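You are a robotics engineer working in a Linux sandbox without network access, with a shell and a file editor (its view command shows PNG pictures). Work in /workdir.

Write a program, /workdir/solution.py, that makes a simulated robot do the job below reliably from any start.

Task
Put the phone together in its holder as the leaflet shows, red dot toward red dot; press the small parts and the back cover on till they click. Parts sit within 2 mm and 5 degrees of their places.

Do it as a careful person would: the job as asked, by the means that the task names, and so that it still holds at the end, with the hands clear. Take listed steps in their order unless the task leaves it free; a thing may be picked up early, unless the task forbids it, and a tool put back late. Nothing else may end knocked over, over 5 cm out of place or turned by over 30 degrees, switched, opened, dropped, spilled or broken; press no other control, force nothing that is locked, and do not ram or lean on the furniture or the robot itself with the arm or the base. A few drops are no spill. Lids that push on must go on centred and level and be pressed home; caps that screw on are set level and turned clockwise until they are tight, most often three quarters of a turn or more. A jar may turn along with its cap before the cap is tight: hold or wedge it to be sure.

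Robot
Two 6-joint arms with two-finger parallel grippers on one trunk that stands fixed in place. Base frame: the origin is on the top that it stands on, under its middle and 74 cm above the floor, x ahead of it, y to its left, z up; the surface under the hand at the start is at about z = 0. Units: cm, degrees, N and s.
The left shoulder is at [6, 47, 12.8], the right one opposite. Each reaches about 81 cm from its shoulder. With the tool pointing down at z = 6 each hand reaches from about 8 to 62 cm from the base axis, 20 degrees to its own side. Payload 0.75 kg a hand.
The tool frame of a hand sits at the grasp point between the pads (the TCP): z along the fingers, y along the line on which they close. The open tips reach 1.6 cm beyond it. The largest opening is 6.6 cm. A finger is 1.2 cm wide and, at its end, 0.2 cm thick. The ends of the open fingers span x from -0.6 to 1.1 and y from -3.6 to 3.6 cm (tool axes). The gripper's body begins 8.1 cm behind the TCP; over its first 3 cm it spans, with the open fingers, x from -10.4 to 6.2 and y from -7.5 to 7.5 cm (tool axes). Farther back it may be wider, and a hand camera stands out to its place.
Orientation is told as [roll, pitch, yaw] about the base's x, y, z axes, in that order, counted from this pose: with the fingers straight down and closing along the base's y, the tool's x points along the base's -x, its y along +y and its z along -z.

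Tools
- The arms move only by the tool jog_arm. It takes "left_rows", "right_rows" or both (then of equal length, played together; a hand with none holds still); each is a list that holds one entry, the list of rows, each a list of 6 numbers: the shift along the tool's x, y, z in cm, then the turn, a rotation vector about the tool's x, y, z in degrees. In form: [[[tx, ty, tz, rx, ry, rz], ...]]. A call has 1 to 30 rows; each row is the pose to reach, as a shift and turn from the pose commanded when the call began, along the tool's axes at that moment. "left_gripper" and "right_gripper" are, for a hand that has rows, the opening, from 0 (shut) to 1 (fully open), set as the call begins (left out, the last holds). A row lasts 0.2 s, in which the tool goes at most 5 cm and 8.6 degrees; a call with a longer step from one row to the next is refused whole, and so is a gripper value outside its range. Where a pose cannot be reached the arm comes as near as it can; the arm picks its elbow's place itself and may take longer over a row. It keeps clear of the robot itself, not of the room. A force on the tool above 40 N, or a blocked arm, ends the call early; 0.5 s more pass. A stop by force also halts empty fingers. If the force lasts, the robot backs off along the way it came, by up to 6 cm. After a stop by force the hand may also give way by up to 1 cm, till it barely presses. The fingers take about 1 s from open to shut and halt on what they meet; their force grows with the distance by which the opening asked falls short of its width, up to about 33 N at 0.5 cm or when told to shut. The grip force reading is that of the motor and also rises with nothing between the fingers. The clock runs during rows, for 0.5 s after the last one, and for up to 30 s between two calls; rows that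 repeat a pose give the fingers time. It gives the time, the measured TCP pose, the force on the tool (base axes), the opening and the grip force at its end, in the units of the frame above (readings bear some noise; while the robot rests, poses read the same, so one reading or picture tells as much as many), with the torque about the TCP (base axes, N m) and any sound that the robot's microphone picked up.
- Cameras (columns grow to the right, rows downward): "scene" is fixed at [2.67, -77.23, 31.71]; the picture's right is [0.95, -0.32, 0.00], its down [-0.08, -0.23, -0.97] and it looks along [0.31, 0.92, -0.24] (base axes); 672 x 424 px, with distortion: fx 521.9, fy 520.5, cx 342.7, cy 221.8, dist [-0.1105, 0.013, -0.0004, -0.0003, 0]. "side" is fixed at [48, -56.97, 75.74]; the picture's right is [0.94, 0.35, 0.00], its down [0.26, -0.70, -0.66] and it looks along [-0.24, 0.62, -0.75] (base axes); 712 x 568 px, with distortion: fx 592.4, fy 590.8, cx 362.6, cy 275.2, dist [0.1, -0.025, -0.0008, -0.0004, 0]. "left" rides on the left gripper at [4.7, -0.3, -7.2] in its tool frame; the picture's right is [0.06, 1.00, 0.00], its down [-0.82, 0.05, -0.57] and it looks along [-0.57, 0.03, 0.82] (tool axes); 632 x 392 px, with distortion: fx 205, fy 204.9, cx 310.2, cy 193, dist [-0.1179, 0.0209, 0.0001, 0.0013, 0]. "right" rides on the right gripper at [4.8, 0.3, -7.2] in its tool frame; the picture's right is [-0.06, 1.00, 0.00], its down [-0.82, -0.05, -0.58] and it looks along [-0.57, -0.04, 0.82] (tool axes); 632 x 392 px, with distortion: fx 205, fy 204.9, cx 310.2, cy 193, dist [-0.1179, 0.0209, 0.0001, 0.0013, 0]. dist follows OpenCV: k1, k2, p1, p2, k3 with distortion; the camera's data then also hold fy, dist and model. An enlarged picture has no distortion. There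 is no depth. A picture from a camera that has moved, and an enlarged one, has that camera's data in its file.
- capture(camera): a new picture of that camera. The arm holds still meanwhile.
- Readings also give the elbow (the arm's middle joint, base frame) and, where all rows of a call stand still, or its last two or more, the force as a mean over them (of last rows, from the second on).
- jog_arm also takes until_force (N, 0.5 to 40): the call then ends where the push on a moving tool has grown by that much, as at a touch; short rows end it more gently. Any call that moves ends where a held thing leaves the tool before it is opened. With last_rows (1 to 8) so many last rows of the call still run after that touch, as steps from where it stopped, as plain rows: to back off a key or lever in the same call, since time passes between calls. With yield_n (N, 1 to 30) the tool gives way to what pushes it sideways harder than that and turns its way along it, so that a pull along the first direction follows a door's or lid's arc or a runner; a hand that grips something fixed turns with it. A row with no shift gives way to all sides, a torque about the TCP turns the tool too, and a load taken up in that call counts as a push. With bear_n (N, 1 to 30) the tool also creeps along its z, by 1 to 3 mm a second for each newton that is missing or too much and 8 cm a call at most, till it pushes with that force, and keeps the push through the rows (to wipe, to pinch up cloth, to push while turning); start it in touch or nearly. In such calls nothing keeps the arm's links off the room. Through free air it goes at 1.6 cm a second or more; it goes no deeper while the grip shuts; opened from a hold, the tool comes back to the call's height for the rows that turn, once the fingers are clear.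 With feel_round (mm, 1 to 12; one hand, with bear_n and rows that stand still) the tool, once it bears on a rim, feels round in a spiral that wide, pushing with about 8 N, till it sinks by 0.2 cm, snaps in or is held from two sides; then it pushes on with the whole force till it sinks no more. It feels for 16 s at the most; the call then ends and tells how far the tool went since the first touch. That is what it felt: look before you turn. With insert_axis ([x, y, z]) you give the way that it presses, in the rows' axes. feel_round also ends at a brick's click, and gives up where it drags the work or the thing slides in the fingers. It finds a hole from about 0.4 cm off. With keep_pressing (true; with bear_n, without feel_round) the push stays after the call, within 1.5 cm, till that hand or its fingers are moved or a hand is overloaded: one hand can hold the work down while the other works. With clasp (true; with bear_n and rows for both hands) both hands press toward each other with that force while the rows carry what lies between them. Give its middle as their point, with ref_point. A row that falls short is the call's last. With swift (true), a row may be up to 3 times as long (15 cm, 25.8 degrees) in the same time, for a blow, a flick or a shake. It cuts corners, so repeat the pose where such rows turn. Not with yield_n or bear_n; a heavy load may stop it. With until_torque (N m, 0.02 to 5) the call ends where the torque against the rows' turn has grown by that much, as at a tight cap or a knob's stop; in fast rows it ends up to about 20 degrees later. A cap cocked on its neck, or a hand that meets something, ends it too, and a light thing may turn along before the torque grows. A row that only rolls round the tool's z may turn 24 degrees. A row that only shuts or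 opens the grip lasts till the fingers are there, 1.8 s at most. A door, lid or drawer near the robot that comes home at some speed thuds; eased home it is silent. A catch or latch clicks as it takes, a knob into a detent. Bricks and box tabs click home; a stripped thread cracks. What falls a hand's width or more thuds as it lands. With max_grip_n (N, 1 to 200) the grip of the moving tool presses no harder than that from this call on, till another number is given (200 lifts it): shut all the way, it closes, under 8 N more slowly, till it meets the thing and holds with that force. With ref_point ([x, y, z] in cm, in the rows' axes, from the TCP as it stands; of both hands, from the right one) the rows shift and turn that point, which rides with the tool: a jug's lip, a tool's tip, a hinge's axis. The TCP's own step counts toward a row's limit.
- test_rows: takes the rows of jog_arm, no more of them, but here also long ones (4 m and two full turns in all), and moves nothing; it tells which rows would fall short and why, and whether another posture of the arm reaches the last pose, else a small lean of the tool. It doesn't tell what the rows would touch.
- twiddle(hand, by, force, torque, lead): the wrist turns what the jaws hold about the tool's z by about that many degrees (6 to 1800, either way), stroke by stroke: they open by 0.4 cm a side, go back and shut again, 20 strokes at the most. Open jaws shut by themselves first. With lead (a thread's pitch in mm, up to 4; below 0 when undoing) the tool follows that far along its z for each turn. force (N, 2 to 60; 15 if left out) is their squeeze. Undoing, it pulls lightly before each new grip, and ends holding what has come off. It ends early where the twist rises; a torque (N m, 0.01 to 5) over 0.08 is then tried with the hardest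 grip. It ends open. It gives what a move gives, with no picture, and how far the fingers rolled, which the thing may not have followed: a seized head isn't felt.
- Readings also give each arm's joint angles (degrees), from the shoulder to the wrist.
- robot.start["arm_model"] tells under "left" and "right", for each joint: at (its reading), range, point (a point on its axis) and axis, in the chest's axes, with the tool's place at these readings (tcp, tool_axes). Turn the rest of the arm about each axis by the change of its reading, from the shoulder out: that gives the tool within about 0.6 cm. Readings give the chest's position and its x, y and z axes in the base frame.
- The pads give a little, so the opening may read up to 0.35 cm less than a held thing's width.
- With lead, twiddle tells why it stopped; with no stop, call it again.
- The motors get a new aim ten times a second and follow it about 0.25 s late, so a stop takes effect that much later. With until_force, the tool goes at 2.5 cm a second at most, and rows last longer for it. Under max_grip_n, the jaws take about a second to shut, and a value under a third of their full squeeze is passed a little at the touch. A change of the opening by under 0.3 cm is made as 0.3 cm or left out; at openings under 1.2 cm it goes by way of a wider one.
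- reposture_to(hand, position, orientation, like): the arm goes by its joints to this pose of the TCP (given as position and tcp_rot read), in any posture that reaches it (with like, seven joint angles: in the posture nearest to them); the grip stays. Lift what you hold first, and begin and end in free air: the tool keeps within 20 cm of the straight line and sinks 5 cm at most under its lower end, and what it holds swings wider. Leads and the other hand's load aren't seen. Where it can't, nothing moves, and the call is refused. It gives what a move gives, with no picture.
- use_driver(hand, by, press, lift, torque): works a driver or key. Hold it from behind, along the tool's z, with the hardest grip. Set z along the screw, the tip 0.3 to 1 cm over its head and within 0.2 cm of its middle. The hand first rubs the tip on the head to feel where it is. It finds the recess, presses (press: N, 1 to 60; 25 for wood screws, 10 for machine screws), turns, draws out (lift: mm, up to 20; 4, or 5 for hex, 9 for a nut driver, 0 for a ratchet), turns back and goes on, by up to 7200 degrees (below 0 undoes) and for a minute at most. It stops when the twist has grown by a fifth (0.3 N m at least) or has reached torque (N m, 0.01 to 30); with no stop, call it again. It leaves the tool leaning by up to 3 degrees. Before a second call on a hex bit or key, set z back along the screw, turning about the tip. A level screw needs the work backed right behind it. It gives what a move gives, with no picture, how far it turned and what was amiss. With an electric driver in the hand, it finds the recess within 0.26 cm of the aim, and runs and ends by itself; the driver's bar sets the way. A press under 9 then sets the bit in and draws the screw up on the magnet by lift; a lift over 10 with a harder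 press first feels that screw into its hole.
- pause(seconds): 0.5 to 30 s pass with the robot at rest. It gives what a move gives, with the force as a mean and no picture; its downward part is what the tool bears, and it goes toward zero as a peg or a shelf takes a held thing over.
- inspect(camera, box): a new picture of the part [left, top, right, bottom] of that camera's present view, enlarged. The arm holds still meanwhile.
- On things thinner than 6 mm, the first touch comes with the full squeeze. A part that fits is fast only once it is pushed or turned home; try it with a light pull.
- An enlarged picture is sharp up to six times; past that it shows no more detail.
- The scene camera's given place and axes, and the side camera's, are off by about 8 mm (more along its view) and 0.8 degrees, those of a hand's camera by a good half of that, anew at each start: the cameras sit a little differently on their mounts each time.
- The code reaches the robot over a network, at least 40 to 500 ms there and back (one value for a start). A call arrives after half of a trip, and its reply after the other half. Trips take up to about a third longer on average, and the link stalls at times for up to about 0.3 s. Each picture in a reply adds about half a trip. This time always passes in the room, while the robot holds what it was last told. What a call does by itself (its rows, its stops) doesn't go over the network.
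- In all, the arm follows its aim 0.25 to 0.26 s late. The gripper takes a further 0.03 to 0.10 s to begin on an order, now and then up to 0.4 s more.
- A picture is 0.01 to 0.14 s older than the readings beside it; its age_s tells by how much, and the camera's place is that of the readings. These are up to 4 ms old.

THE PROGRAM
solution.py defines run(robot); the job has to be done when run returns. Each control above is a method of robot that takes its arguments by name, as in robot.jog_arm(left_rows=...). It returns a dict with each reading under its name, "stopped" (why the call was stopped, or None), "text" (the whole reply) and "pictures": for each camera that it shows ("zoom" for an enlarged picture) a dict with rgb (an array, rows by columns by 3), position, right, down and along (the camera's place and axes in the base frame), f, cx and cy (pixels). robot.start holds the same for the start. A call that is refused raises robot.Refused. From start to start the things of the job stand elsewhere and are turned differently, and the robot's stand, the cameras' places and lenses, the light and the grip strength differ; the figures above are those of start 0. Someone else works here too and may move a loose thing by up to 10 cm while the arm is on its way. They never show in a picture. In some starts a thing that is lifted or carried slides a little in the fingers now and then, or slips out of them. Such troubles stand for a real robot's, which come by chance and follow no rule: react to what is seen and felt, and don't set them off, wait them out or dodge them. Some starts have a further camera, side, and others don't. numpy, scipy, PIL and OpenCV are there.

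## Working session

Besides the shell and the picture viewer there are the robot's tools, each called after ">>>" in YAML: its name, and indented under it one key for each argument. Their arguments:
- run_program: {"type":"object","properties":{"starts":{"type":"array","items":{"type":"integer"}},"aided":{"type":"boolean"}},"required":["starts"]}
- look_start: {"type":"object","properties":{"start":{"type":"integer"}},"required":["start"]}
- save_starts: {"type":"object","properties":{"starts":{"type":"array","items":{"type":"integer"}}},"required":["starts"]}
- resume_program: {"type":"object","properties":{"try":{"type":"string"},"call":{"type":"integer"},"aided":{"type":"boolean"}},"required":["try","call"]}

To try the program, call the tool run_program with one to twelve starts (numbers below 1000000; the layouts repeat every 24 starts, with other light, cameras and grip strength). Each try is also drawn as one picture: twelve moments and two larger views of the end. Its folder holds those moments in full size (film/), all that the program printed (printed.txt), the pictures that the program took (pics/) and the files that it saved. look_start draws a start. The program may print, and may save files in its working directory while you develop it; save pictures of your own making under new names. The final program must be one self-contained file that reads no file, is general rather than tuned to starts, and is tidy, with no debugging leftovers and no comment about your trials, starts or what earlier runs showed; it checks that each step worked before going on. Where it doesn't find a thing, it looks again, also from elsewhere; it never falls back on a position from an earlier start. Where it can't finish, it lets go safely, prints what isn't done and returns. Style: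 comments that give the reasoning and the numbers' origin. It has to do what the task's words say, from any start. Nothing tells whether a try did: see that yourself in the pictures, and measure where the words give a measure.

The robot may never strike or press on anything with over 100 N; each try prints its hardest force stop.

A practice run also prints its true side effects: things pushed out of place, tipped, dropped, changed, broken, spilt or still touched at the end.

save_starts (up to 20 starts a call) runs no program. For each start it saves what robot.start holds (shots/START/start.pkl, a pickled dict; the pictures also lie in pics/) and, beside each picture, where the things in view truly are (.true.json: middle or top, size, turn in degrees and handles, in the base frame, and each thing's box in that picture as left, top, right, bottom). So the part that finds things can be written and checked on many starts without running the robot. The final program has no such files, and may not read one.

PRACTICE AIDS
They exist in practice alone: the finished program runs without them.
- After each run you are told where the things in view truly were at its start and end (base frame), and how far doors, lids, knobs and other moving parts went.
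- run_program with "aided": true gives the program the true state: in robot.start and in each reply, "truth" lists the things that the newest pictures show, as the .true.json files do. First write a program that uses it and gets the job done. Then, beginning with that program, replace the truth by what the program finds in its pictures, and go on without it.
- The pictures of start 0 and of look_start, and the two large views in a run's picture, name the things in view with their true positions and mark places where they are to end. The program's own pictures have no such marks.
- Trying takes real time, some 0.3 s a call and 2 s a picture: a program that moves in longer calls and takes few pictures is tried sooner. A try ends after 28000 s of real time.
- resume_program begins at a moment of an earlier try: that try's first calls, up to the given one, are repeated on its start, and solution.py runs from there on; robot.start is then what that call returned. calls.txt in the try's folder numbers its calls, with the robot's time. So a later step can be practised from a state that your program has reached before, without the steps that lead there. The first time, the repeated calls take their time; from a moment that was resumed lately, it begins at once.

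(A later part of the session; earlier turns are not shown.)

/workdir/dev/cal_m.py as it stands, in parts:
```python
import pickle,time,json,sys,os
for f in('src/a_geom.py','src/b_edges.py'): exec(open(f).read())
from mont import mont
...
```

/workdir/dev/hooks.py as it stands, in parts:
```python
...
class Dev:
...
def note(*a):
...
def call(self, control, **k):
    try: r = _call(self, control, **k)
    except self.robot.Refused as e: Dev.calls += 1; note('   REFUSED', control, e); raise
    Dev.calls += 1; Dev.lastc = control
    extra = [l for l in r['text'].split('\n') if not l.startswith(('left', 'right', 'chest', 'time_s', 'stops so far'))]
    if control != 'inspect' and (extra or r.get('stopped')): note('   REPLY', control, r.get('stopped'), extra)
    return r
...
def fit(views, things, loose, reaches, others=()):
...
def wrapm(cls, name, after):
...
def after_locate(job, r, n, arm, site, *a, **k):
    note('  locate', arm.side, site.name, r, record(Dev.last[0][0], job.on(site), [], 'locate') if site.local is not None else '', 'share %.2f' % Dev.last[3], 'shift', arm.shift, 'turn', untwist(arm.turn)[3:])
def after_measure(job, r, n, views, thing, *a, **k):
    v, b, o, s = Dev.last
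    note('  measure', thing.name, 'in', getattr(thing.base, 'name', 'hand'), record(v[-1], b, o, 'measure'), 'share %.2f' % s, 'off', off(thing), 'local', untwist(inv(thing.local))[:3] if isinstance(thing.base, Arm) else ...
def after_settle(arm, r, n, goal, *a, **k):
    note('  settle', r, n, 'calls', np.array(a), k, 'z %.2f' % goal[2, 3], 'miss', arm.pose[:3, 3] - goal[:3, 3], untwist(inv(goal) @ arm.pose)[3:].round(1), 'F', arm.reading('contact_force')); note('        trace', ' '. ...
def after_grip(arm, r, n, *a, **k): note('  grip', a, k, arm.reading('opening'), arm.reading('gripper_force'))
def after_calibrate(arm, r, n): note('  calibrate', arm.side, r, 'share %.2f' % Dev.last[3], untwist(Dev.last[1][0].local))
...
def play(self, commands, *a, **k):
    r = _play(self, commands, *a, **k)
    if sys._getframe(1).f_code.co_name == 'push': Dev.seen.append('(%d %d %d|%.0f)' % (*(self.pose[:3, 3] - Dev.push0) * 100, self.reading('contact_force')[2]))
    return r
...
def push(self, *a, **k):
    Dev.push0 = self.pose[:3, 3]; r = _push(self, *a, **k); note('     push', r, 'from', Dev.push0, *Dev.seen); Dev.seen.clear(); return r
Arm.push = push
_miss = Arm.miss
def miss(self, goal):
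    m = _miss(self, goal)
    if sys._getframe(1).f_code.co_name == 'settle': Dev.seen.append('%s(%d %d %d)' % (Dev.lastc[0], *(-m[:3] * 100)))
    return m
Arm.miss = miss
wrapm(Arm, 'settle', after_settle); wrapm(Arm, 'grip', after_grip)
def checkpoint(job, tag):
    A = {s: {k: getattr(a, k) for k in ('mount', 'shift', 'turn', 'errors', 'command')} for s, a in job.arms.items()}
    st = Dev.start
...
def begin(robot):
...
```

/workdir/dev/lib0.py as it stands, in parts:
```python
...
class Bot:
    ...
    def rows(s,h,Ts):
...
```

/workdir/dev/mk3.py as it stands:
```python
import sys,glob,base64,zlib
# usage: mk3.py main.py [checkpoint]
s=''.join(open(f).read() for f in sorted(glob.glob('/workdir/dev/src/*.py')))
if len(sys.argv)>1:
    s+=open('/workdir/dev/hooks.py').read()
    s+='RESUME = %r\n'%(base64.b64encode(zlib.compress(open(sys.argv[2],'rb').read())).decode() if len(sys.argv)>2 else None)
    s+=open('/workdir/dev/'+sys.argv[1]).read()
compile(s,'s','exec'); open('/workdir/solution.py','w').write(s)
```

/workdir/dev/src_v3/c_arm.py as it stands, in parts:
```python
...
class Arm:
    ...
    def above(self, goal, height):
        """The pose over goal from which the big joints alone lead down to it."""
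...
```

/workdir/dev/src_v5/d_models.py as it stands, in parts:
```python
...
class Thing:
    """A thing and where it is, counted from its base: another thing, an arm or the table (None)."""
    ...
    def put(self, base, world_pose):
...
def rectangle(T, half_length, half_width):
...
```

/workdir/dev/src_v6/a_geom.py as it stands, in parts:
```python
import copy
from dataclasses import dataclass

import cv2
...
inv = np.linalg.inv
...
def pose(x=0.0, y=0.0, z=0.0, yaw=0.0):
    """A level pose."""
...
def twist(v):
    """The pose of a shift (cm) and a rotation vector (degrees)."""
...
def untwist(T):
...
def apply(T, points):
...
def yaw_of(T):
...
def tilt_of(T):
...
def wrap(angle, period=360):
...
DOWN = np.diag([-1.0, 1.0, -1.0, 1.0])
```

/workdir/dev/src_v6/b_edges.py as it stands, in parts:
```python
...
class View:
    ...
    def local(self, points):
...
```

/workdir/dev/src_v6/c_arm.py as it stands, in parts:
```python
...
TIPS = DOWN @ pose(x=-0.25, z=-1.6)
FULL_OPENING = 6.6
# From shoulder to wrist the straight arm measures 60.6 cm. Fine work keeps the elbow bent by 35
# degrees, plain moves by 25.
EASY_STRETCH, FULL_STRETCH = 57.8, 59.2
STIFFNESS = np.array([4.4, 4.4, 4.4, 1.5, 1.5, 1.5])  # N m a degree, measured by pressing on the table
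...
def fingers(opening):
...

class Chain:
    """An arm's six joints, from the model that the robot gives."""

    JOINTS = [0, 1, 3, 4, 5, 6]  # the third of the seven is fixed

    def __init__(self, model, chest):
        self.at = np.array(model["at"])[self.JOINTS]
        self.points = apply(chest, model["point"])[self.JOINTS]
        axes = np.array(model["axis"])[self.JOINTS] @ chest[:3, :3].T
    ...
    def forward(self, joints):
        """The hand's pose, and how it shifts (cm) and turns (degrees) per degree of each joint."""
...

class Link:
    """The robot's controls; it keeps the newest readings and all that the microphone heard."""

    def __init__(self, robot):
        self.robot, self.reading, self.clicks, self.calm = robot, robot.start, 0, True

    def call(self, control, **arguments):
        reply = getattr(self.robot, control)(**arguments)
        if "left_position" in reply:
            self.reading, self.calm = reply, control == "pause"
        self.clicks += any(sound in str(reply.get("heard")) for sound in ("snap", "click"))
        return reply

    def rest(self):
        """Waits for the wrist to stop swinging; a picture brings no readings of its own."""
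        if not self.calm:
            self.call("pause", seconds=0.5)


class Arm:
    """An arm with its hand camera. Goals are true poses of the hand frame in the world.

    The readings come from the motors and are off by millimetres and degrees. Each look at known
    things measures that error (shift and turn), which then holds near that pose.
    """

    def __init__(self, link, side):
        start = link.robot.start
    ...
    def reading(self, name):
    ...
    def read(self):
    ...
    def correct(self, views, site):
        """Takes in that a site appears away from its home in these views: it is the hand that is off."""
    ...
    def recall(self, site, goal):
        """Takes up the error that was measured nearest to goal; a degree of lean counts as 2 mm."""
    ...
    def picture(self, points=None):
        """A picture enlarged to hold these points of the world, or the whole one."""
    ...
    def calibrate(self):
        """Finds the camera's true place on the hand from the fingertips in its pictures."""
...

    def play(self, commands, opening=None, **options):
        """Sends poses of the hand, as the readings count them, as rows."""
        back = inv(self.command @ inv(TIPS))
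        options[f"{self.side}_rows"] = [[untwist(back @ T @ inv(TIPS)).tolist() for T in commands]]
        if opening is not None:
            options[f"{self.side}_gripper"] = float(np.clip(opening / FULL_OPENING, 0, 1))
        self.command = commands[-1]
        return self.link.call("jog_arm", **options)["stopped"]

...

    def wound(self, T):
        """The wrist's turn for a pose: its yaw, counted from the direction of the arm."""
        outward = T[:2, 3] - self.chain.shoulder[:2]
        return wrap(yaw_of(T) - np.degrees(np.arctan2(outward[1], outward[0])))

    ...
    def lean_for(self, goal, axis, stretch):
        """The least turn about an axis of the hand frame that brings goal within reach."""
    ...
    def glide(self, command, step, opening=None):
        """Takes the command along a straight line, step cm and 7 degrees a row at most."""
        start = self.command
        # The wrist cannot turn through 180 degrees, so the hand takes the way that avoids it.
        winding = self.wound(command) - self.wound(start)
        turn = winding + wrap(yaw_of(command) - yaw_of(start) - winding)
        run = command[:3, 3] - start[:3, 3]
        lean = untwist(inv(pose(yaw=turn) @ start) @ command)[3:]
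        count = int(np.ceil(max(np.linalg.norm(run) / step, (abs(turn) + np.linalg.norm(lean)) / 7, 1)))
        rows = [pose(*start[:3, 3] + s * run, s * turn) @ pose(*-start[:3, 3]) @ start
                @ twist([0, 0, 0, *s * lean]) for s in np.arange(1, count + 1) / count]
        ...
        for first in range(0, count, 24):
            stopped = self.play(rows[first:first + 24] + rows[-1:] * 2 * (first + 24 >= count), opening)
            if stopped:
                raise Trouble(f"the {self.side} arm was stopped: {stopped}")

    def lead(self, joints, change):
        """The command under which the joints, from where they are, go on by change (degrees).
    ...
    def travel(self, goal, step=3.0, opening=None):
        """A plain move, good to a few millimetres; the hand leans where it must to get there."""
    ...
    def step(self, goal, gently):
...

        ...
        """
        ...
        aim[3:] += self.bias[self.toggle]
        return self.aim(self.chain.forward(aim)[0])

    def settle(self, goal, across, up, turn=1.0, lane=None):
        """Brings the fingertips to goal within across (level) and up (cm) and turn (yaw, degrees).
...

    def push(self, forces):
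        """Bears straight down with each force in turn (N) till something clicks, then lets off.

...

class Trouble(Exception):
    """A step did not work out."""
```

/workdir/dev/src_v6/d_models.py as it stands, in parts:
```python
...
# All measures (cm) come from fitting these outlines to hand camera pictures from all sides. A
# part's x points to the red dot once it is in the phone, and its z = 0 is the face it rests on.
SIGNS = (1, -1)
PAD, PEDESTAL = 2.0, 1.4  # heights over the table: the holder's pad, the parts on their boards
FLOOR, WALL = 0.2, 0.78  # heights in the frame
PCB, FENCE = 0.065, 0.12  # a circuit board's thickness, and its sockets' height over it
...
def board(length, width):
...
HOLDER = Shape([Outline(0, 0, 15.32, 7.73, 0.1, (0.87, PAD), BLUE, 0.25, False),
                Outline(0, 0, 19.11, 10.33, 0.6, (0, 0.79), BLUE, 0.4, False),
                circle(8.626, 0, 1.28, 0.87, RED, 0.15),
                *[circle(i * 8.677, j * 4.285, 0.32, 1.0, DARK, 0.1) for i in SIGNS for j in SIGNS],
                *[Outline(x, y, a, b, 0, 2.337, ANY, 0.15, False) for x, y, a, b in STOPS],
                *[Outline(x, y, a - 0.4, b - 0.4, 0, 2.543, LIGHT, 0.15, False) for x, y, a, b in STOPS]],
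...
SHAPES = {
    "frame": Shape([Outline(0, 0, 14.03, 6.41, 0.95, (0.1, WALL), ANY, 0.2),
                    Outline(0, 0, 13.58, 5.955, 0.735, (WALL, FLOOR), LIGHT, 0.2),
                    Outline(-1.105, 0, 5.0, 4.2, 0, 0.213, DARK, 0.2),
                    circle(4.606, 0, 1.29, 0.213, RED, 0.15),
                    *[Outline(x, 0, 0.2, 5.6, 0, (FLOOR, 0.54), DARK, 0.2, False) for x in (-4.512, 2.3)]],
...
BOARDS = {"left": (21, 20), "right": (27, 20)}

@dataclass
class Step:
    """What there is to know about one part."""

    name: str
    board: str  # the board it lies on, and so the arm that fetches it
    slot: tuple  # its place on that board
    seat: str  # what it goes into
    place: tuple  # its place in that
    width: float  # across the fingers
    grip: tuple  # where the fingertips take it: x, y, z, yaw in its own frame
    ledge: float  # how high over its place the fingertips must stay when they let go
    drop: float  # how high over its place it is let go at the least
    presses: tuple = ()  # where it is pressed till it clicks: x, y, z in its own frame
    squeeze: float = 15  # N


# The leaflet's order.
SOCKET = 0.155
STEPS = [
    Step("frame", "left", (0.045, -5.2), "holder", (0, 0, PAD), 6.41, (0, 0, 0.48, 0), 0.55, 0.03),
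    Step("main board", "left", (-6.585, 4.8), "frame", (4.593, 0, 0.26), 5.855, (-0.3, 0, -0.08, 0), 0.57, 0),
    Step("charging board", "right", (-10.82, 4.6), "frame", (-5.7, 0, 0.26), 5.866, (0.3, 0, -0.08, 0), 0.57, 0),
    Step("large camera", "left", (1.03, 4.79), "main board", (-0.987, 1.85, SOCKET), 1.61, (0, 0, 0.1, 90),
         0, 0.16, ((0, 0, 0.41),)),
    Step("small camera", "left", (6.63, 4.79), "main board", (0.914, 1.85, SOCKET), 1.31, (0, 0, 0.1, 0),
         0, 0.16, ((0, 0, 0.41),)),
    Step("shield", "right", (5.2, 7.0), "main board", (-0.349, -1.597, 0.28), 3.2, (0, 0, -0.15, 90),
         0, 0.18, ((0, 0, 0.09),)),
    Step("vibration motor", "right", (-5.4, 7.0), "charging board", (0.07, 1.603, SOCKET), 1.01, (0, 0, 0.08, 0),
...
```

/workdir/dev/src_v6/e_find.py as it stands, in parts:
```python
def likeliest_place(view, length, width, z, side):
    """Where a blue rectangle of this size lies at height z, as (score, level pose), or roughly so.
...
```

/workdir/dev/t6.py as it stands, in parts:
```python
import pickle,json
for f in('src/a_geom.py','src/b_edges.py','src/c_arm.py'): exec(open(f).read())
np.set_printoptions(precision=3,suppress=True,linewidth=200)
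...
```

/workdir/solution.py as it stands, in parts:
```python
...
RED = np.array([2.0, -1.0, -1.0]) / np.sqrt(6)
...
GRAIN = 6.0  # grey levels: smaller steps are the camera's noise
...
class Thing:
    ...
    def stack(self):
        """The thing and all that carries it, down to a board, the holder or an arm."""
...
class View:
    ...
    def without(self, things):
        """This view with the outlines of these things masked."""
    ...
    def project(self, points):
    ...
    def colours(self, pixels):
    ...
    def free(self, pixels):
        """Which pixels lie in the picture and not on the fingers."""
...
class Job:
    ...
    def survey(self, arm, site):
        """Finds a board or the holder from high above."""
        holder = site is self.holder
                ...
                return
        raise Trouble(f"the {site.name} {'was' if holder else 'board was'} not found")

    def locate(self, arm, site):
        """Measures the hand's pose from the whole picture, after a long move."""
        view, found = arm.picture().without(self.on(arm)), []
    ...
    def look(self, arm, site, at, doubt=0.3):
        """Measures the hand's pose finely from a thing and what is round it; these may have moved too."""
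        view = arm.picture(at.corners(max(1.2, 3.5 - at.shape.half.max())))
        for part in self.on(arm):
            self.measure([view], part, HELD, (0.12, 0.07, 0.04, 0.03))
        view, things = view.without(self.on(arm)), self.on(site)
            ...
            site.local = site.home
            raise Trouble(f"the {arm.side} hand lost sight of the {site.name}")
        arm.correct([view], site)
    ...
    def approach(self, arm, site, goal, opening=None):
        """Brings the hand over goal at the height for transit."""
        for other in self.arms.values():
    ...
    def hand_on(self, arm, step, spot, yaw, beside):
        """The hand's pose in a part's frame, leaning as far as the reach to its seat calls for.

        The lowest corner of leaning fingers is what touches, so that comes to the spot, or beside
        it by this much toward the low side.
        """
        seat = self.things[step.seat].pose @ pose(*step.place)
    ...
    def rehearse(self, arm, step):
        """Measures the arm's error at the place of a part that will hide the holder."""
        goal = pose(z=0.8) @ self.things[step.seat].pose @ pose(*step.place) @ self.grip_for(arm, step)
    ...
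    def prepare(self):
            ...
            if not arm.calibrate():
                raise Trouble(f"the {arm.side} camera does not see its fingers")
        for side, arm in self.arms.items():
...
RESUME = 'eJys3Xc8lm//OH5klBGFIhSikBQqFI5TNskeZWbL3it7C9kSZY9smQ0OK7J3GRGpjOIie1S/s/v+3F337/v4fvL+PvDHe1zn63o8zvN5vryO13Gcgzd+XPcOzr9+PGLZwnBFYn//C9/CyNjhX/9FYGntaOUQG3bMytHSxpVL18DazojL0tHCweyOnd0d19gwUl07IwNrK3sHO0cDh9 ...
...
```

```bash
cd /workdir/dev; python3 - <<'E'
import re
s=open('src/d_models.py').read()
a=s.index('@dataclass')
s=s[:a]+'''@dataclass
class Step:
    """What there is to know about one part."""

    name: str
    board: str  # the board it lies on, and so the arm that fetches it
    slot: tuple  # its place on that board
    seat: str  # what it goes into
    place: tuple  # its place in that
    rim: float  # the height of the sides that the fingers take
    catch: float = 0  # how far above its place it rests till it is pressed; 0: it only lies there
    turned: bool = False  # the fingers close along its x, not its y


# The leaflet's order.
STEPS = [
    Step("frame", "left", (0.045, -5.2), "holder", (0, 0, PAD - FOOT), WALL),
    Step("main board", "left", (-6.585, 4.8), "frame", (4.593, 0, FLOOR - FOOT), PCB),
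    Step("charging board", "right", (-10.82, 4.6), "frame", (-5.7, 0, FLOOR - FOOT), PCB),
    Step("large camera", "left", (1.03, 4.79), "main board", (-0.987, 1.85, 0.105), 0.313, 0.12, True),
    Step("small camera", "left", (6.63, 4.79), "main board", (0.914, 1.85, 0.105), 0.313, 0.12),
    Step("shield", "right", (5.2, 7.0), "main board", (-0.345, -1.6, 0.253), 0.093, 0.12, True),
    Step("vibration motor", "right", (-5.4, 7.0), "charging board", (0.07, 1.603, 0.11), 0.3, 0.12),
    Step("loudspeaker", "right", (-5.4, 2.2), "charging board", (0.07, -1.435, 0.11), 0.33, 0.12),
    Step("battery", "right", (8.607, -5.615), "frame", (-1.106, 0, FLOOR - FOOT), 0.361),
    Step("connector strip", "right", (5.2, 2.2), "frame", (-1.093, 0.295, 0.66), 0.025, 0.12),
    Step("back cover", "right", (-5.2, -5.62), "frame", (0, 0, WALL - FOOT), 0.075, 0.15),
]
'''
s=s.replace("""# part's x points to the red dot once it is in the phone, and its z = 0 is the face it rests on.
SIGNS = (1, -1)
""","""# part's x points to the red dot once it is in the phone.
SIGNS = (1, -1)
FOOT = -0.055  # the height of the face that a part rests on, in its own frame
""")
open('src/d_models.py','w').write(s)

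s=open('src/c_arm.py').read()
a=s.index('class Link:'); b=s.index('class Arm:')
s=s[:a]+'''class Trouble(Exception):
    """A step did not work out."""


class Link:
    """The robot's controls; it keeps the newest readings and whether a catch was heard to take."""

    def __init__(self, robot):
        self.robot, self.reading, self.clicked, self.calm = robot, robot.start, False, True

    def call(self, control, **arguments):
        try:
            reply = getattr(self.robot, control)(**arguments)
        except self.robot.Refused as refusal:
            raise Trouble(f"{control} was refused: {refusal}") from None
        if "left_position" in reply:
            self.reading, self.calm = reply, control == "pause"
        # A catch snaps as it takes and pops as it comes undone.
        for sound in re.findall("snap|click|pop", str(reply.get("heard"))):
            self.clicked = sound != "pop"
        return reply

    def rest(self):
        """Waits for the wrist to stop swinging; a picture brings no readings of its own."""
        if not self.calm:
            self.call("pause", seconds=0.5)


'''+s[b:]
a=s.index('    def play(self'); b=s.index('    def wound(')
s=s[:a]+'''    def send(self, control, command, **arguments):
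        stopped = self.link.call(control, **arguments)["stopped"]
        self.command = self.read if stopped else command
        if stopped:
            raise Trouble(f"the {self.side} arm was stopped: {stopped}")

    def play(self, commands, opening=None, **options):
        """Sends poses of the hand, as the readings count them, as rows."""
        back = inv(self.command @ inv(TIPS))
        options[f"{self.side}_rows"] = [[untwist(back @ T @ inv(TIPS)).tolist() for T in commands]]
        if opening is not None:
            options[f"{self.side}_gripper"] = float(np.clip(opening / FULL_OPENING, 0, 1))
        self.send("jog_arm", commands[-1], **options)

    def grip(self, opening):
        self.play([self.command] * 3, opening, max_grip_n=SQUEEZE)

    def aim(self, command):
        """Sends a pose outright. Unlike rows, which count from the last command, it cannot drift."""
        tcp = command @ inv(TIPS) @ DOWN
        self.send("reposture_to", command, hand=self.side, position=tcp[:3, 3].tolist(),
                  orientation=Rotation.from_matrix(tcp[:3, :3]).as_euler("xyz", True).tolist(),
                  like=self.reading("joint angles"))

'''+s[b:]
s=s.replace('''            stopped = self.play(rows[first:first + 24] + rows[-1:] * 2 * (first + 24 >= count), opening)
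            if stopped:
                raise Trouble(f"the {self.side} arm was stopped: {stopped}")
''','''            self.play(rows[first:first + 24] + rows[-1:] * 2 * (first + 24 >= count), opening)
''')
s=s.replace("        return self.aim(self.chain.forward(aim)[0])","        self.aim(self.chain.forward(aim)[0])")
s=s.replace("FULL_OPENING = 6.6\n","FULL_OPENING = 6.6\nSQUEEZE = 15  # N: ample for parts of a few grams\n")
a=s.index('    def push(self')
s=s[:a]+'''    def bearing(self, joints, force):
        """The command under which the hand, with its joints here, bears straight down with force (N).

        A command that simply lay lower would push sideways half as hard, since the wrist is softer
        than the shoulder. So each joint gets the lead that its own share of the load calls for.
        """
        share = -np.degrees(self.chain.forward(joints)[1][2]) / 100 / STIFFNESS
        return self.chain.forward(self.lead(joints, force * share))[0]

    def push(self, forces):
        """Bears down with each force in turn (N) till something clicks, then lets off."""
        joints = self.joints
        for force in forces:
            self.play([self.bearing(joints, force)] * 2)
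            if self.link.clicked:
                break
        self.play([self.bearing(joints, s * force) for s in (0.6, 0.3, 0)])

    def drag(self, shift, force):
        """Bears down with force (N) and draws what is under the fingertips along by shift (cm, level)."""
        joints, length = self.joints, np.linalg.norm(shift)
        way, pull = np.asarray(shift) / length, np.zeros(2)
        self.play([self.bearing(joints, force)] * 3)
        start = self.read[:2, 3]
        for _ in range(12):
            left = start + shift - self.read[:2, 3]
            if left @ way < 0.02 or self.link.clicked:
                break
            pull += 0.6 * left + 0.08 * way
            self.play([pose(*pull) @ self.bearing(joints, force)] * 2)
        # The sideways pull goes first, or it would draw the thing on as the weight comes off.
        joints = self.joints
        self.play([self.bearing(joints, s * force) for s in (1, 1, 0.5, 0)])
'''
open('src/c_arm.py','w').write(s)
s=open('src/a_geom.py').read()
s=s.replace("import copy\n","import copy\nimport re\n")
open('src/a_geom.py','w').write(s)
E
cat >> src/e_find.py <<'E'


def likely_poses(view, shape, around, span, count):
    """Level poses within span (cm) of around where a shape's edges run along edges in the picture.

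    The picture is laid flat at the heights where a thing may lie: the table, a board's pedestals
    and the phone. Directions are doubled angles, so light and dark count alike and clutter cancels.
    """
    cell = max(0.08, shape.half.max() / 30)
    arm = int(np.hypot(*shape.half) / cell) + 2
    steps = np.arange(-int(span / cell) - arm, int(span / cell) + arm + 1) * cell
    places = np.stack(np.meshgrid(around[0] + steps, around[1] + steps, indexing="ij"), -1)
    found = []
    for z in (0.2, PEDESTAL, PAD + 0.7):
        pixels = view.project(np.dstack([places, np.full(places.shape[:2], z + shape.top)]))
        gx, gy = np.gradient(cv2.GaussianBlur(view.colours(pixels), (0, 0), 1.0), axis=(0, 1))
        field = ((gx + 1j * gy) ** 2).sum(-1) / ((gx ** 2 + gy ** 2).sum(-1) + GRAIN ** 2 / 2)
        field = (field * view.free(pixels)).astype(np.complex64)
        for yaw in np.linspace(0, 360, int(np.pi * shape.half.max() / cell), endpoint=False):
            T, kernel = pose(yaw=yaw), np.zeros((2 * arm + 1,) * 2, np.complex64)
            cells = (apply(T, shape.far)[:, :2] / cell).round().astype(int) + arm
            np.add.at(kernel, tuple(cells.T), (apply(T, shape.outward) @ [1, 1j, 0]) ** 2 / len(cells))
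            score = sum(cv2.filter2D(part(field).copy(), -1, part(kernel).copy()) for part in (np.real, np.imag))
            score = score[arm:-arm, arm:-arm]
            i, j = np.unravel_index(score.argmax(), score.shape)
            found.append((score[i, j], pose(*places[i + arm, j + arm], z, yaw)))
    best = []
    for score, T in sorted(found, key=lambda candidate: -candidate[0]):
        if score > 0.2 and all(np.linalg.norm((T - other)[:2, 3]) > 1 for other in best):
            best.append(T)
    return best[:count]
E
cat > src/f_job.py <<'E'


# ---------------------------------------------------------------- the job

TRANSIT = 6.0  # height of the fingertips on the way: well over the holder with all on it
OVERLAP = 0.75  # how far the fingertips reach down past a part's rim: it may slide by 0.5 cm
OWN = np.eye(4)
# How far a thing may be from where it is expected (cm and degrees, in its own frame).
LYING = [0.04, 0.04, 0.001, 0.01, 0.01, 0.7]
HELD, SLID = [0.1, 0.04, 0.03, 0.5, 1.5, 1.0], [0.1, 0.1, 0.5, 6, 6, 2]
LET_GO, ASKEW = [0.1, 0.1, 0.03, 1, 1, 3], [0.4, 0.4, 0.3, 8, 8, 10]
HOME = [0.04, 0.04, 0.02, 0.3, 0.3, 1.5]
FINE = (0.12, 0.07, 0.04, 0.03)  # search widths (cm) for edges that are about where expected


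class Job:
    def __init__(self, robot):
        self.link = Link(robot)
        self.arms = {side: Arm(self.link, side) for side in BOARDS}
        self.holder = Thing("holder", HOLDER)
        self.things = {"holder": self.holder}
        for side, size in BOARDS.items():
            self.things[side] = Thing(side, board(*size))
        for step in STEPS:
            self.things[step.name] = Thing(step.name, SHAPES[step.name], self.things[step.board],
                                           pose(*step.slot, PEDESTAL), LYING)

    def on(self, site):
        return [thing for thing in self.things.values() if thing.site is site]

    def place_of(self, step):
        """Where a part comes to rest when it is laid in."""
        return self.things[step.seat].pose @ pose(*step.place) @ pose(z=step.catch)

    def lose(self, part, why):
        """From now on the part is its own site, which has to be searched for."""
        part.put(None, part.pose)
        raise Trouble(f"the {part.name} {why}")

    # ---- looking

    def survey(self, arm, site):
        """Finds a board or the holder from high above."""
        holder = site is self.holder
        size, height, side = ((15.3, 7.7), PAD, 0) if holder else (BOARDS[site.name], 0.4, arm.sign)
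        for x, y in ((24, 3), (16, 0), (32, 6)) if holder else ((24, 24), (15, 24), (32, 30), (22, 38)):
            arm.travel(pose(x, y * arm.sign, 26 if holder else 30))
            view, old = arm.picture(), site.home
            rough = likeliest_place(view, *size, height, side)[1]
            found = []
            for flip in range(0, 360, 90 if abs(size[0] - size[1]) < 2 else 180):
                site.put(None, rough @ pose(yaw=flip))
                loose = {site: ([1.5, 1.5, 1.5, 4, 4, 4], inv(site.pose) @ view.pose)}
                fit([view], [site], loose, (2, 1.4, 0.8, 0.5))
                share = fit([view], self.on(site), loose, (0.7, 0.5, 0.3))
                # The holder's ends differ by the red dot alone.
                dot = view.colours(view.project(apply(site.local, [[[8.7, 0, 0.87]]])))[0, 0] @ RED
                found.append((dot if holder else share, max(share, site.share), site.local))
            _, share, seen = max(found, key=lambda candidate: candidate[0])
            site.put(None, old)
            if share > 0.5:
                if old is None or not holder:
                    # What tilts the site in the picture is the hand's own error.
                    hand = pose(*arm.pose[:3, 3])
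                    upright = twist([0, 0, 0, *np.degrees(np.cross(seen[:3, 2], [0, 0, 1]))])
                    level = hand @ upright @ inv(hand) @ seen
                    site.home = pose(*level[:2, 3], 0, yaw_of(level))
                    arm.errors.pop(site.name, None)
                site.local = seen
                arm.correct([view], site)
                return
        raise Trouble(f"the {site.name} {'was' if holder else 'board was'} not found")

    def locate(self, arm, site):
        """Measures the hand's pose from the whole picture, after a long move."""
        view, found = arm.picture().without(self.on(arm)), []
        loose = {site: ([1, 1, 0.5, 1.5, 1.5, 1.5], inv(site.home) @ arm.pose)}
        for x, y, coarse in ((0, 0, 0), (0, 0, 1), (1, 0, 0), (-1, 0, 0), (0, 1, 0), (0, -1, 0)):
            site.local = pose(x, y) @ site.home
            if coarse:
                fit([view], [site], loose, (3, 2.5, 2, 1.4, 1))
            share = fit([view], self.on(site), loose, (1, 0.7, 0.5, 0.35, 0.2, 0.1))
            # A part that is missing must not hide that the site itself fits.
            found.append((max(share, 0.7 * site.share), site.local))
            if share > 0.75:
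                break
        share, seen = max(found, key=lambda candidate: candidate[0])
        site.local = seen if share > 0.45 else site.home
        arm.correct([view], site)
        return view if share > 0.45 else None

    def look(self, arm, site, at, doubt=0.3, unsure=()):
        """Measures the hand's pose finely from a thing and what is round it; these may have moved too.

        What the hand holds is measured as well. Things whose place is unsure are left out.
        """
        view = arm.picture(at.corners(max(1.2, 3.5 - at.shape.half.max())))
        for part in self.on(arm):
            self.check_hold(arm, part, view)
        rest, things = view.without([*self.on(arm), *unsure]), [t for t in self.on(site) if t not in unsure]
        loose = {site: (doubt * np.array([1, 1, 0.7, 1.5, 1.5, 2]), inv(site.home) @ arm.pose)}
        fit([rest], things, loose, doubt * np.array([1.5, 1, 0.6]))
        loose.update({thing: (thing.play, OWN) for thing in things if thing.play})
        if fit([rest], things, loose, FINE) < 0.3:
            site.local = site.home
            raise Trouble(f"the {arm.side} hand lost sight of the {site.name}")
        arm.correct([view], site)
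        return view

    def measure(self, view, thing, play, far_play=None):
        """Measures a thing's pose in a view whose own pose is known; returns how well it fits.

        far_play is tried too, from several sides, and taken where it fits clearly better.
        """
        others = [other for other in self.on(thing.site) if other is not thing]
        best = fit([view], [thing], {thing: (play, OWN)}, FINE, others), thing.local
        bar = best[0] + 0.08
        for seed in (np.zeros(3), *np.eye(3), *-np.eye(3)) if far_play else ():
            if bar > 0.95:
                break
            thing.local = thing.home @ pose(*seed * far_play[:3])
            share = fit([view], [thing], {thing: (far_play, OWN)}, (0.5, 0.35, 0.2, *FINE), others)
            if share > bar:
                best, bar = (share, thing.local), share + 0.02
        thing.share, thing.local = best
        return thing.share

    def check_hold(self, arm, part, view):
        """Measures a part in the fingers, where it may have slid or from which it may be gone."""
        if arm.reading("opening") < 0.4:
            self.lose(part, "slipped out of the fingers")
        if self.measure(view, part, HELD, SLID) < 0.4:
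            raise Trouble(f"the {part.name} is not seen well in the fingers")
        if abs((inv(part.home) @ part.local)[2, 3]) > 0.1:
            part.home = part.local

    def search(self, arm, part):
        """Looks for a part round the place where it was last, and makes it a site there."""
        last = part.home
        known = [thing.pose[:3, 3] for thing in self.things.values()
                 if thing.base and np.abs(thing.shape.half / part.shape.half - 1).max() < 0.3]
        self.clear(arm)
        arm.grip(FULL_OPENING)
        for y in last[1, 3] + np.array([0, 12, -12]) * arm.sign:
            # The leaflet stands some 15 cm behind the holder; the camera sees wide to both sides.
            x = np.clip(last[0, 3], 15, self.holder.home[0, 3] + 6)
            arm.travel(pose(x, y, 15, -90 * arm.sign))
            for x in last[0, 3] + np.array([0, 13, -13]):
                wide = arm.picture(rectangle(pose(x, y), *[8 + part.shape.half.max() / 2] * 2))
                for rough in likely_poses(wide, part.shape, (x, y), 7.5, 3):
                    part.put(None, rough)
                    if all(np.linalg.norm((place - rough[:3, 3])[:2]) > 1.2 for place in known):
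                        if self.recognise(arm, part, yaw_of(last)):
                            return
        part.put(None, last)
        raise Trouble(f"the {part.name} was not found")

    def recognise(self, arm, part, yaw):
        """Tries a part's rough pose on a close picture. Of turns that fit alike, the nearest to yaw wins."""
        view, rough, found = arm.picture(part.corners(1.5)), part.home, []
        for flip in range(0, 360, 90 if np.ptp(part.shape.half) < 0.1 else 180):
            part.put(None, rough @ pose(yaw=flip))
            level = [0.5, 0.5, 0.8, 1, 1, 10]
            fit([view], [part], {part: (level, OWN)}, (0.5, 0.35, 0.2))
            share = self.measure(view, part, level, [0.5, 0.5, 0.8, 12, 12, 10])
            found.append((share - abs(wrap(yaw_of(part.local) - yaw)) / 1500, share, part.local))
        _, share, seen = max(found, key=lambda candidate: candidate[0])
        if share > 0.7:
            part.put(None, seen)
            arm.errors.pop(part.name, None)
            arm.correct([view], part)
        return share > 0.7

    # ---- moving

    def rise(self, arm):
        if arm.pose[2, 3] < TRANSIT - 1:
            arm.travel(pose(z=TRANSIT - arm.pose[2, 3]) @ arm.pose, 1.5)

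    def park(self, arm):
        self.rise(arm)
        arm.travel(pose(28, 42 * arm.sign, 22), 4)

    def clear(self, arm):
        """Takes the other arm out of this one's way, and this one up."""
        for other in self.arms.values():
            if other is not arm and (other.pose[1, 3] * other.sign < 38 or other.pose[2, 3] < 15):
                self.park(other)
        self.rise(arm)

    def approach(self, arm, site, goal, opening=None):
        """Brings the hand over goal at the height for transit."""
        self.clear(arm)
        over = pose(z=TRANSIT - goal[2, 3]) @ goal
        arm.recall(site, over)
        arm.travel(over, opening=opening)
        arm.aim(arm.command)

    def arrive(self, arm, site, goal, opening=None):
        """Approaches goal, given in the site's frame, and returns a view of the site from there."""
        for again in (False, True):
            if again:
                self.clear(arm)
                self.survey(arm, site)
            self.approach(arm, site, site.pose @ goal, opening)
            view = self.locate(arm, site)
            if view:
                return view
            if site.name in SHAPES:
                break
        raise Trouble(f"the {arm.side} hand does not see the {site.name}")

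    def hand_on(self, arm, step, spot, turned, beside=0.0):
        """The hand's pose in a part's frame, leaning as far as the reach to its seat calls for.

        The lowest corner of leaning fingers is what touches, so that comes to the spot, or beside
        it by this much toward the low side.
        """
        seat, error = self.place_of(step), (arm.shift, arm.turn)
        arm.recall(self.holder, seat)
        upright = min((pose(*spot, 90 * turned + flip) for flip in (0, 180)),
                      key=lambda T: abs(arm.wound(seat @ T)))
        lean = arm.lean_for(pose(z=1) @ seat @ upright, [0, 1, 0], EASY_STRETCH)
        arm.shift, arm.turn = error
        low = -np.sign(lean[2, 0]) * min(1, tilt_of(lean) / 5)
        hand = upright @ pose(low * beside) @ lean @ pose(-0.5 * low)
        return pose(z=spot[2] - lowest(hand)) @ hand

    def rehearse(self, arm, step, grip):
        """Measures the arm's error at the place of a part that will hide the holder."""
        goal = pose(z=1.3) @ self.place_of(step) @ grip
        self.arrive(arm, self.holder, inv(self.holder.pose) @ goal, FULL_OPENING)
        arm.travel(goal, 1.0)
        self.look(arm, self.holder, self.holder)

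    def pick(self, arm, step, turned):
        part = self.things[step.name]
        site, stray = part.site, part.base is None
        # A stray lies on something, so the fingertips go down till they meet that.
        depth = FOOT - 0.2 if stray else step.rim - OVERLAP
        grip, width = self.hand_on(arm, step, (0, 0, depth), turned, 0.15), 2 * part.shape.half[1 - turned]
        if part.shape.half.max() > 5 and not stray:
            self.rehearse(arm, step, grip)

        def hand_at(height):
            """The grip, drawn back till the fingertips are this high over the part's rim."""
            return part.pose @ pose(z=step.rim - depth + height) @ grip

        view = self.arrive(arm, site, inv(site.pose) @ hand_at(0), min(FULL_OPENING, width + 1.0))
        if not stray and self.measure(view, part, LYING, [0.6, 0.6, 0.001, 0.01, 0.01, 8]) < 0.5:
            self.lose(part, "is not in its place on the board")
        part.home = part.local
        arm.travel(hand_at(1.3), 1.5)
        self.look(arm, site, part)
        arm.settle(hand_at(0.5), 0.1, 0.15)
        self.look(arm, site, part, 0.12)
        if part.share < 0.5:
            self.lose(part, "is not where it was")
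        if FULL_OPENING - width < 0.5:
            arm.settle(hand_at(0.15), 0.04, 0.06, lane=0.1)
            self.look(arm, site, part, 0.08)
            arm.settle(part.pose @ grip, 0.1, 0.06, lane=0.06)
        elif stray:
            arm.settle(hand_at(0.1), 0.1, 0.08)
            arm.settle(part.pose @ grip, 0.1, 0.05, lane=0.12)
        else:
            arm.settle(hand_at(-0.2), 0.12, 0.15)
            arm.settle(part.pose @ grip, 0.1, 0.07)
        arm.grip(0)
        # The pads give, so the opening reads up to 0.35 cm short.
        if not -0.45 < arm.reading("opening") - width < 0.15:
            self.lose(part, "was not caught by the fingers")
        if not stray:
            part.play = [0.15, 0.15, 0.01, 0.5, 0.5, 2]
        self.look(arm, site, part, 0.1)
        part.put(arm, inv(arm.pose) @ part.pose)
        arm.travel(pose(z=2.5) @ arm.pose, 0.7)
        self.check_hold(arm, part, arm.picture(part.corners(0.5)))

    def place(self, arm, step):
        """Lets a part go just over its place: the pockets leave no room for the fingers."""
        part, holder = self.things[step.name], self.holder
        ledge = PAD if step.seat == "holder" else self.things["frame"].pose[2, 3] + WALL
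        half = part.shape.half.max()

        def hand_at(height):
            """The hand for the part over its place, this much higher than where it is let go."""
            place = self.place_of(step)
            # A part that has tipped in the fingers is levelled as far as the arm's reach allows.
            lean = arm.lean_for(pose(z=1) @ place @ inv(part.local), [0, 1, 0], FULL_STRETCH)
            hand = inv(part.local) @ lean
            hand = pose(*-(hand @ part.local)[:3, 3]) @ hand
            sag = apply(hand @ part.local, rectangle(OWN, *part.shape.half))[:, 2].min()
            return pose(z=height + max(0.1 - sag, ledge + 0.13 - lowest(place @ hand))) @ place @ hand

        if half > 5:
            self.approach(arm, holder, hand_at(0))
            arm.recall(holder, hand_at(0))
        else:
            self.arrive(arm, holder, inv(holder.pose) @ hand_at(0))
        self.check_hold(arm, part, arm.picture(part.corners(1.0)))
        arm.travel(hand_at(1.2), 1.0)
        self.look(arm, holder, part)
        arm.settle(hand_at(0.3), 0.1, 0.15)
        self.look(arm, holder, part, 0.12)
        # The pockets and sockets leave 0.35 to 0.5 mm a side.
        turn = min(0.7, np.degrees(0.02 / half))
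        for _ in range(4):
            arm.settle(hand_at(0), 0.025, 0.07, turn, lane=0.05)
            self.look(arm, holder, part, 0.05)
            miss = np.abs(arm.miss(hand_at(0)))
            if np.hypot(*miss[:2]) < 0.032 and miss[2] < 0.15 and miss[5] < 1.3 * turn:
                break
        start, width = arm.pose, arm.reading("opening")
        arm.grip(FULL_OPENING)
        part.put(self.things[step.seat], pose(*step.place) @ pose(z=step.catch), LET_GO)
        if width > 5.9:
            # The open fingers clear the frame and the cover by only 1 mm, so they creep up past them.
            top = self.place_of(step)[2, 3] + step.rim
            arm.settle(pose(z=top + 0.1 - lowest(start)) @ start, 0.1, 0.08, lane=0.07)
        arm.travel(pose(z=1.5) @ start, 0.7)

    def offsets(self, arm, step):
        """Looks at a part that was laid in; returns how far its corners are off their places."""
        part, corners = self.things[step.name], rectangle(OWN, *self.things[step.name].shape.half)
        view = self.look(arm, self.holder, part, unsure=[part])
        if self.measure(view, part, LET_GO, ASKEW) < 0.55:
            self.lose(part, "is not seen in its place")
        return apply(inv(part.home) @ part.local, corners) - corners

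    def touch(self, arm, step, spot):
        """Brings the shut fingertips to just over a spot on a part that is laid in."""
        part = self.things[step.name]
        hand = self.hand_on(arm, step, (*spot, min(part.shape.top, step.rim + 0.1)), step.turned)
        if np.linalg.norm((arm.pose - part.pose @ hand)[:2, 3]) > 1.5:
            arm.travel(pose(z=1.5) @ part.pose @ hand, 1.5)
            self.look(arm, self.holder, part, unsure=[part])
        goal = part.pose @ hand
        arm.grip(0)
        arm.settle(pose(z=0.5) @ goal, 0.1, 0.15)
        arm.settle(pose(z=0.12) @ goal, 0.07, 0.08, lane=0.1)
        return goal

    def seat(self, arm, step):
        """Checks a part that was laid in, draws it into place where it hangs, and presses it home."""
        part, presses = self.things[step.name], 0
        if arm.pose[2, 3] > TRANSIT - 1:
            hand = self.place_of(step) @ self.hand_on(arm, step, (0, 0, step.rim), step.turned)
            self.approach(arm, self.holder, hand, FULL_OPENING)
            arm.recall(self.holder, hand)
            arm.travel(pose(z=2) @ hand, 1.0)
        for _ in range(6):
            off = self.offsets(arm, step)
            level, high = np.hypot(*off[:, :2].T), np.abs(off[:, 2]).max()
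            if self.link.clicked or not step.catch and level.max() < 0.17 and high < 0.17:
                part.put(part.base, pose(*step.place), HOME if step.catch else LYING)
                part.local = pose(*part.home[:2, 3] + off[:, :2].mean(0), part.home[2, 3])
                return True
            if level.max() > 0.8:
                break
            if step.catch and (level.mean() < 0.07 or presses % 2 == 0 and level.max() < 0.2 and high < 0.2):
                if presses == 2:
                    return False
                presses += 1
                goal = self.touch(arm, step, (0, 0))
                arm.push(np.arange(4, 36, 3))
            else:
                # It is drawn at the middle, or toward the corner that is farthest off, which also turns it.
                corners = rectangle(OWN, *part.shape.half)
                weights = 0.25 + 0.6 * (level - level.mean()) / (level.sum() + 1e-6)
                goal = self.touch(arm, step, (weights @ corners)[:2])
                arm.drag(-(self.place_of(step)[:2, :2] @ (weights @ off)[:2]), 5)
            arm.travel(pose(z=1.7) @ goal, 0.7)
            arm.grip(FULL_OPENING)
        self.lose(part, "does not go into its place")

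    def install(self, step):
        """Takes one part from wherever it is into its place; returns whether it is home."""
        arm, part, strays = self.arms[step.board], self.things[step.name], 0
        self.link.clicked = False
        for _ in range(8):
            try:
                if part.base is None:
                    self.search(arm, part)
                    # Something may stand in the fingers' way, so every other time they go across.
                    across, strays = strays % 2 and part.shape.half.max() < 3.2, strays + 1
                    self.pick(arm, step, step.turned != across)
                elif part.base is self.things[step.board]:
                    self.pick(arm, step, step.turned)
                if part.base is arm:
                    self.place(arm, step)
                return self.seat(arm, step)
            except Trouble as trouble:
                print(f"{trouble}; trying again")
                self.regain(arm, part)
        raise Trouble(f"the {part.name} could not be put in")

    def regain(self, arm, part):
        """After a trouble: notes whether the hand still has the part, and takes the hand up."""
        self.link.call("pause", seconds=1.0)
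        if part.base is arm and arm.reading("opening") < 0.4:
            part.put(None, part.pose)
        if part.base is not arm and arm.reading("gripper_force") > 3 and arm.reading("opening") > 0.4:
            arm.grip(arm.reading("opening") + 0.8)
        self.rise(arm)

    def prepare(self):
        for arm in self.arms.values():
            arm.aim(pose(28, 42 * arm.sign, 22))
            if not arm.calibrate():
                raise Trouble(f"the {arm.side} camera does not see its fingers")
        for side, arm in self.arms.items():
            self.survey(arm, self.things[side])
            self.survey(arm, self.holder)
            self.park(arm)
E
python3 - <<'E'
s=open('/workdir/dev/src/c_arm.py').read()
s=s.replace('''class Chain:''','''def lowest(hand):
    """The height of the fingertips' lowest corner."""
    return apply(hand, [[0.5, 0, 0], [-0.5, 0, 0]])[:, 2].min()


class Chain:''')
open('/workdir/dev/src/c_arm.py','w').write(s)
s=open('/workdir/dev/hooks.py').read()
s=s.replace("except self.robot.Refused as e: Dev.calls += 1; note('   REFUSED', control, e); raise","except Trouble as e: Dev.calls += 1; note('   REFUSED', control, e); raise")
s=s.replace("if control != 'inspect' and (extra or r.get('stopped'))","if r.get('heard') or control != 'inspect' and (extra or r.get('stopped'))")
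s=s.replace("note('  locate', arm.side, site.name, r,","note('  locate', arm.side, site.name, bool(r),")
s=s.replace("def after_measure(job, r, n, views, thing, *a, **k):\n    v, b, o, s = Dev.last\n","def after_measure(job, r, n, view, thing, *a, **k):\n    v, b, o, s = Dev.last; s = r\n")
s=s.replace("== 'push'","in ('push', 'drag')")
s=s.replace("Arm.push = push\n","""Arm.push = push
_drag = Arm.drag
def drag(self, *a, **k):
    Dev.push0 = self.pose[:3, 3]; r = _drag(self, *a, **k); note('     drag', a, 'from', Dev.push0, *Dev.seen); Dev.seen.clear(); return r
Arm.drag = drag
_print = print
def print(*a, **k):
    _print(*a, **k)
    if 'file' not in k: note('!! PRINT', *a)
""")
s=s.replace("note('     push', r,","note('     push', self.link.clicked,")
s+='''def cp_before(name):
    f = getattr(Job, name)
    def g(self, arm, step, *a, **k):
        checkpoint(self, name + ' ' + step.name); return f(self, arm, step, *a, **k)
    setattr(Job, name, g)
for _n in ('pick', 'place', 'seat', 'search'): cp_before(_n)
wrapm(Job, 'offsets', lambda job, r, n, arm, step: note('  OFFSETS', step.name, 'share %.2f' % job.things[step.name].share, 'off', off(job.things[step.name])))
'''
open('/workdir/dev/hooks.py','w').write(s)
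E
cat > r1.py <<'E'
def run(robot):
    job=begin(robot)
    if RESUME is None: job.prepare(); job.done=0
    try:
        for step in STEPS[job.done:]:
            print(step.name, job.install(step), Dev.calls); job.done+=1
    except Trouble as t: print('GAVE UP',t)
    finally: checkpoint(job,'end')
    for a in job.arms.values(): job.park(a)
E
python3 mk3.py r1.py; python3 -m pyflakes ../solution.py 2>/dev/null | head; python3 -c "exec(open('/workdir/solution.py').read())"
```

```text
(no output)
```

```bash
cd /workdir/dev; python3 - <<'E'
s=open('src/f_job.py').read()
s=s.replace('''        if abs((inv(part.home) @ part.local)[2, 3]) > 0.1:
            part.home = part.local
''','''        # The camera looks at it aslant, so a slide down would pass for a shift sideways.
        if np.linalg.norm((inv(part.home) @ part.local)[:3, 3]) > 0.08:
            self.measure(view, part, SLID)
            part.home = part.local
''')
s=s.replace('''                part.put(part.base, pose(*step.place), HOME if step.catch else LYING)
                part.local = pose(*part.home[:2, 3] + off[:, :2].mean(0), part.home[2, 3])
''','''                part.home, part.play = pose(*step.place), HOME if step.catch else LYING
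                part.local = pose(*part.local[:2, 3], step.place[2], yaw_of(part.local))
''')
s=s.replace('''                if presses == 2:
                    return False
                presses += 1
                goal = self.touch(arm, step, (0, 0))
''','''                if presses == 3:
                    return False
                goal = self.touch(arm, step, ((0, 4.06, -4.06)[presses] * (part.shape.half[0] > 4), 0))
                presses += 1
''')
s=s.replace("if step.catch and (level.mean() < 0.07 or presses % 2 == 0 and level.max() < 0.2 and high < 0.2):","if step.catch and (level.mean() < 0.07 or level.max() < 0.2 and (presses != 1 or part.shape.half[0] > 4)):")
open('src/f_job.py','w').write(s)
E
python3 mk3.py r1.py
```

```text
(no output)
```

>>> run_program:
  starts: [1]

```text
start 1: the program ran to its end; ended at 1361 s after 1003 calls; force stops 0; side effects: none; picture: runs/090_start1/film.png
truly, at the start (base frame, cm): phone frame middle [19.6, 24.6, 1.8], turned -57.0 degrees; main board middle [24.4, 35.6, 1.5], turned -57.0 degrees; charging board middle [40.3, -18.6, 1.6], turned -101.0 degrees; phone battery middle [26.7, -35.9, 1.6], turned -101.0 degrees; large camera middle [28.6, 29.2, 1.6], turned -57.0 degrees; small camera middle [31.6, 24.5, 1.6], turned -57.0 degrees; loudspeaker middle [36.9, -23.5, 1.6], turned -101.0 degrees; vibration motor middle [41.7, -24.4, 1.6], turned -101.0 degrees; board shield middle [39.7, -34.8, 1.4], turned -101.0 degrees; connector strip middle [35.0, -33.9, 1.3], turned -101.0 degrees; back cover middle [29.2, -22.3, 1.5], turned -101.0 degrees; blue parts board middle [24.0, 27.4, 0.7], turned -57.0 degrees; blue parts board middle [33.8, -28.4, 0.7], turned -101.0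 degrees; leaflet middle [61.9, -7.0, 13.3], turned -86.0 degrees
truly, at the end (base frame, cm): phone frame middle [28.9, -1.5, 2.4], turned -90.0 degrees; main board middle [28.8, -6.1, 2.4], turned -90.0 degrees; charging board middle [28.9, 4.2, 2.4], turned -90.0 degrees; phone battery middle [28.9, -0.4, 2.5], turned -90.0 degrees; large camera middle [30.7, -5.1, 2.6], turned -90.0 degrees; small camera middle [30.7, -7.0, 2.6], turned -90.0 degrees; loudspeaker middle [27.5, 4.1, 2.5], turned -91.0 degrees; vibration motor middle [30.5, 4.1, 2.5], turned -90.0 degrees; board shield middle [27.2, -5.8, 2.5], turned -89.0 degrees; connector strip middle [29.1, -0.5, 2.7], turned -92.0 degrees; back cover middle [28.9, -1.5, 2.9], turned -90.0 degrees; blue parts board middle [23.9, 27.4, 0.7], turned -57.0 degrees; blue parts board middle [33.5, -28.4, 0.7], turned -100.0 degrees
frame True 124
main board True 224
charging board True 287
large camera True 372
small camera True 454
shield True 544
vibration motor True 610
loudspeaker True 679
battery True 729
connector strip False 903
back cover True 1001
```

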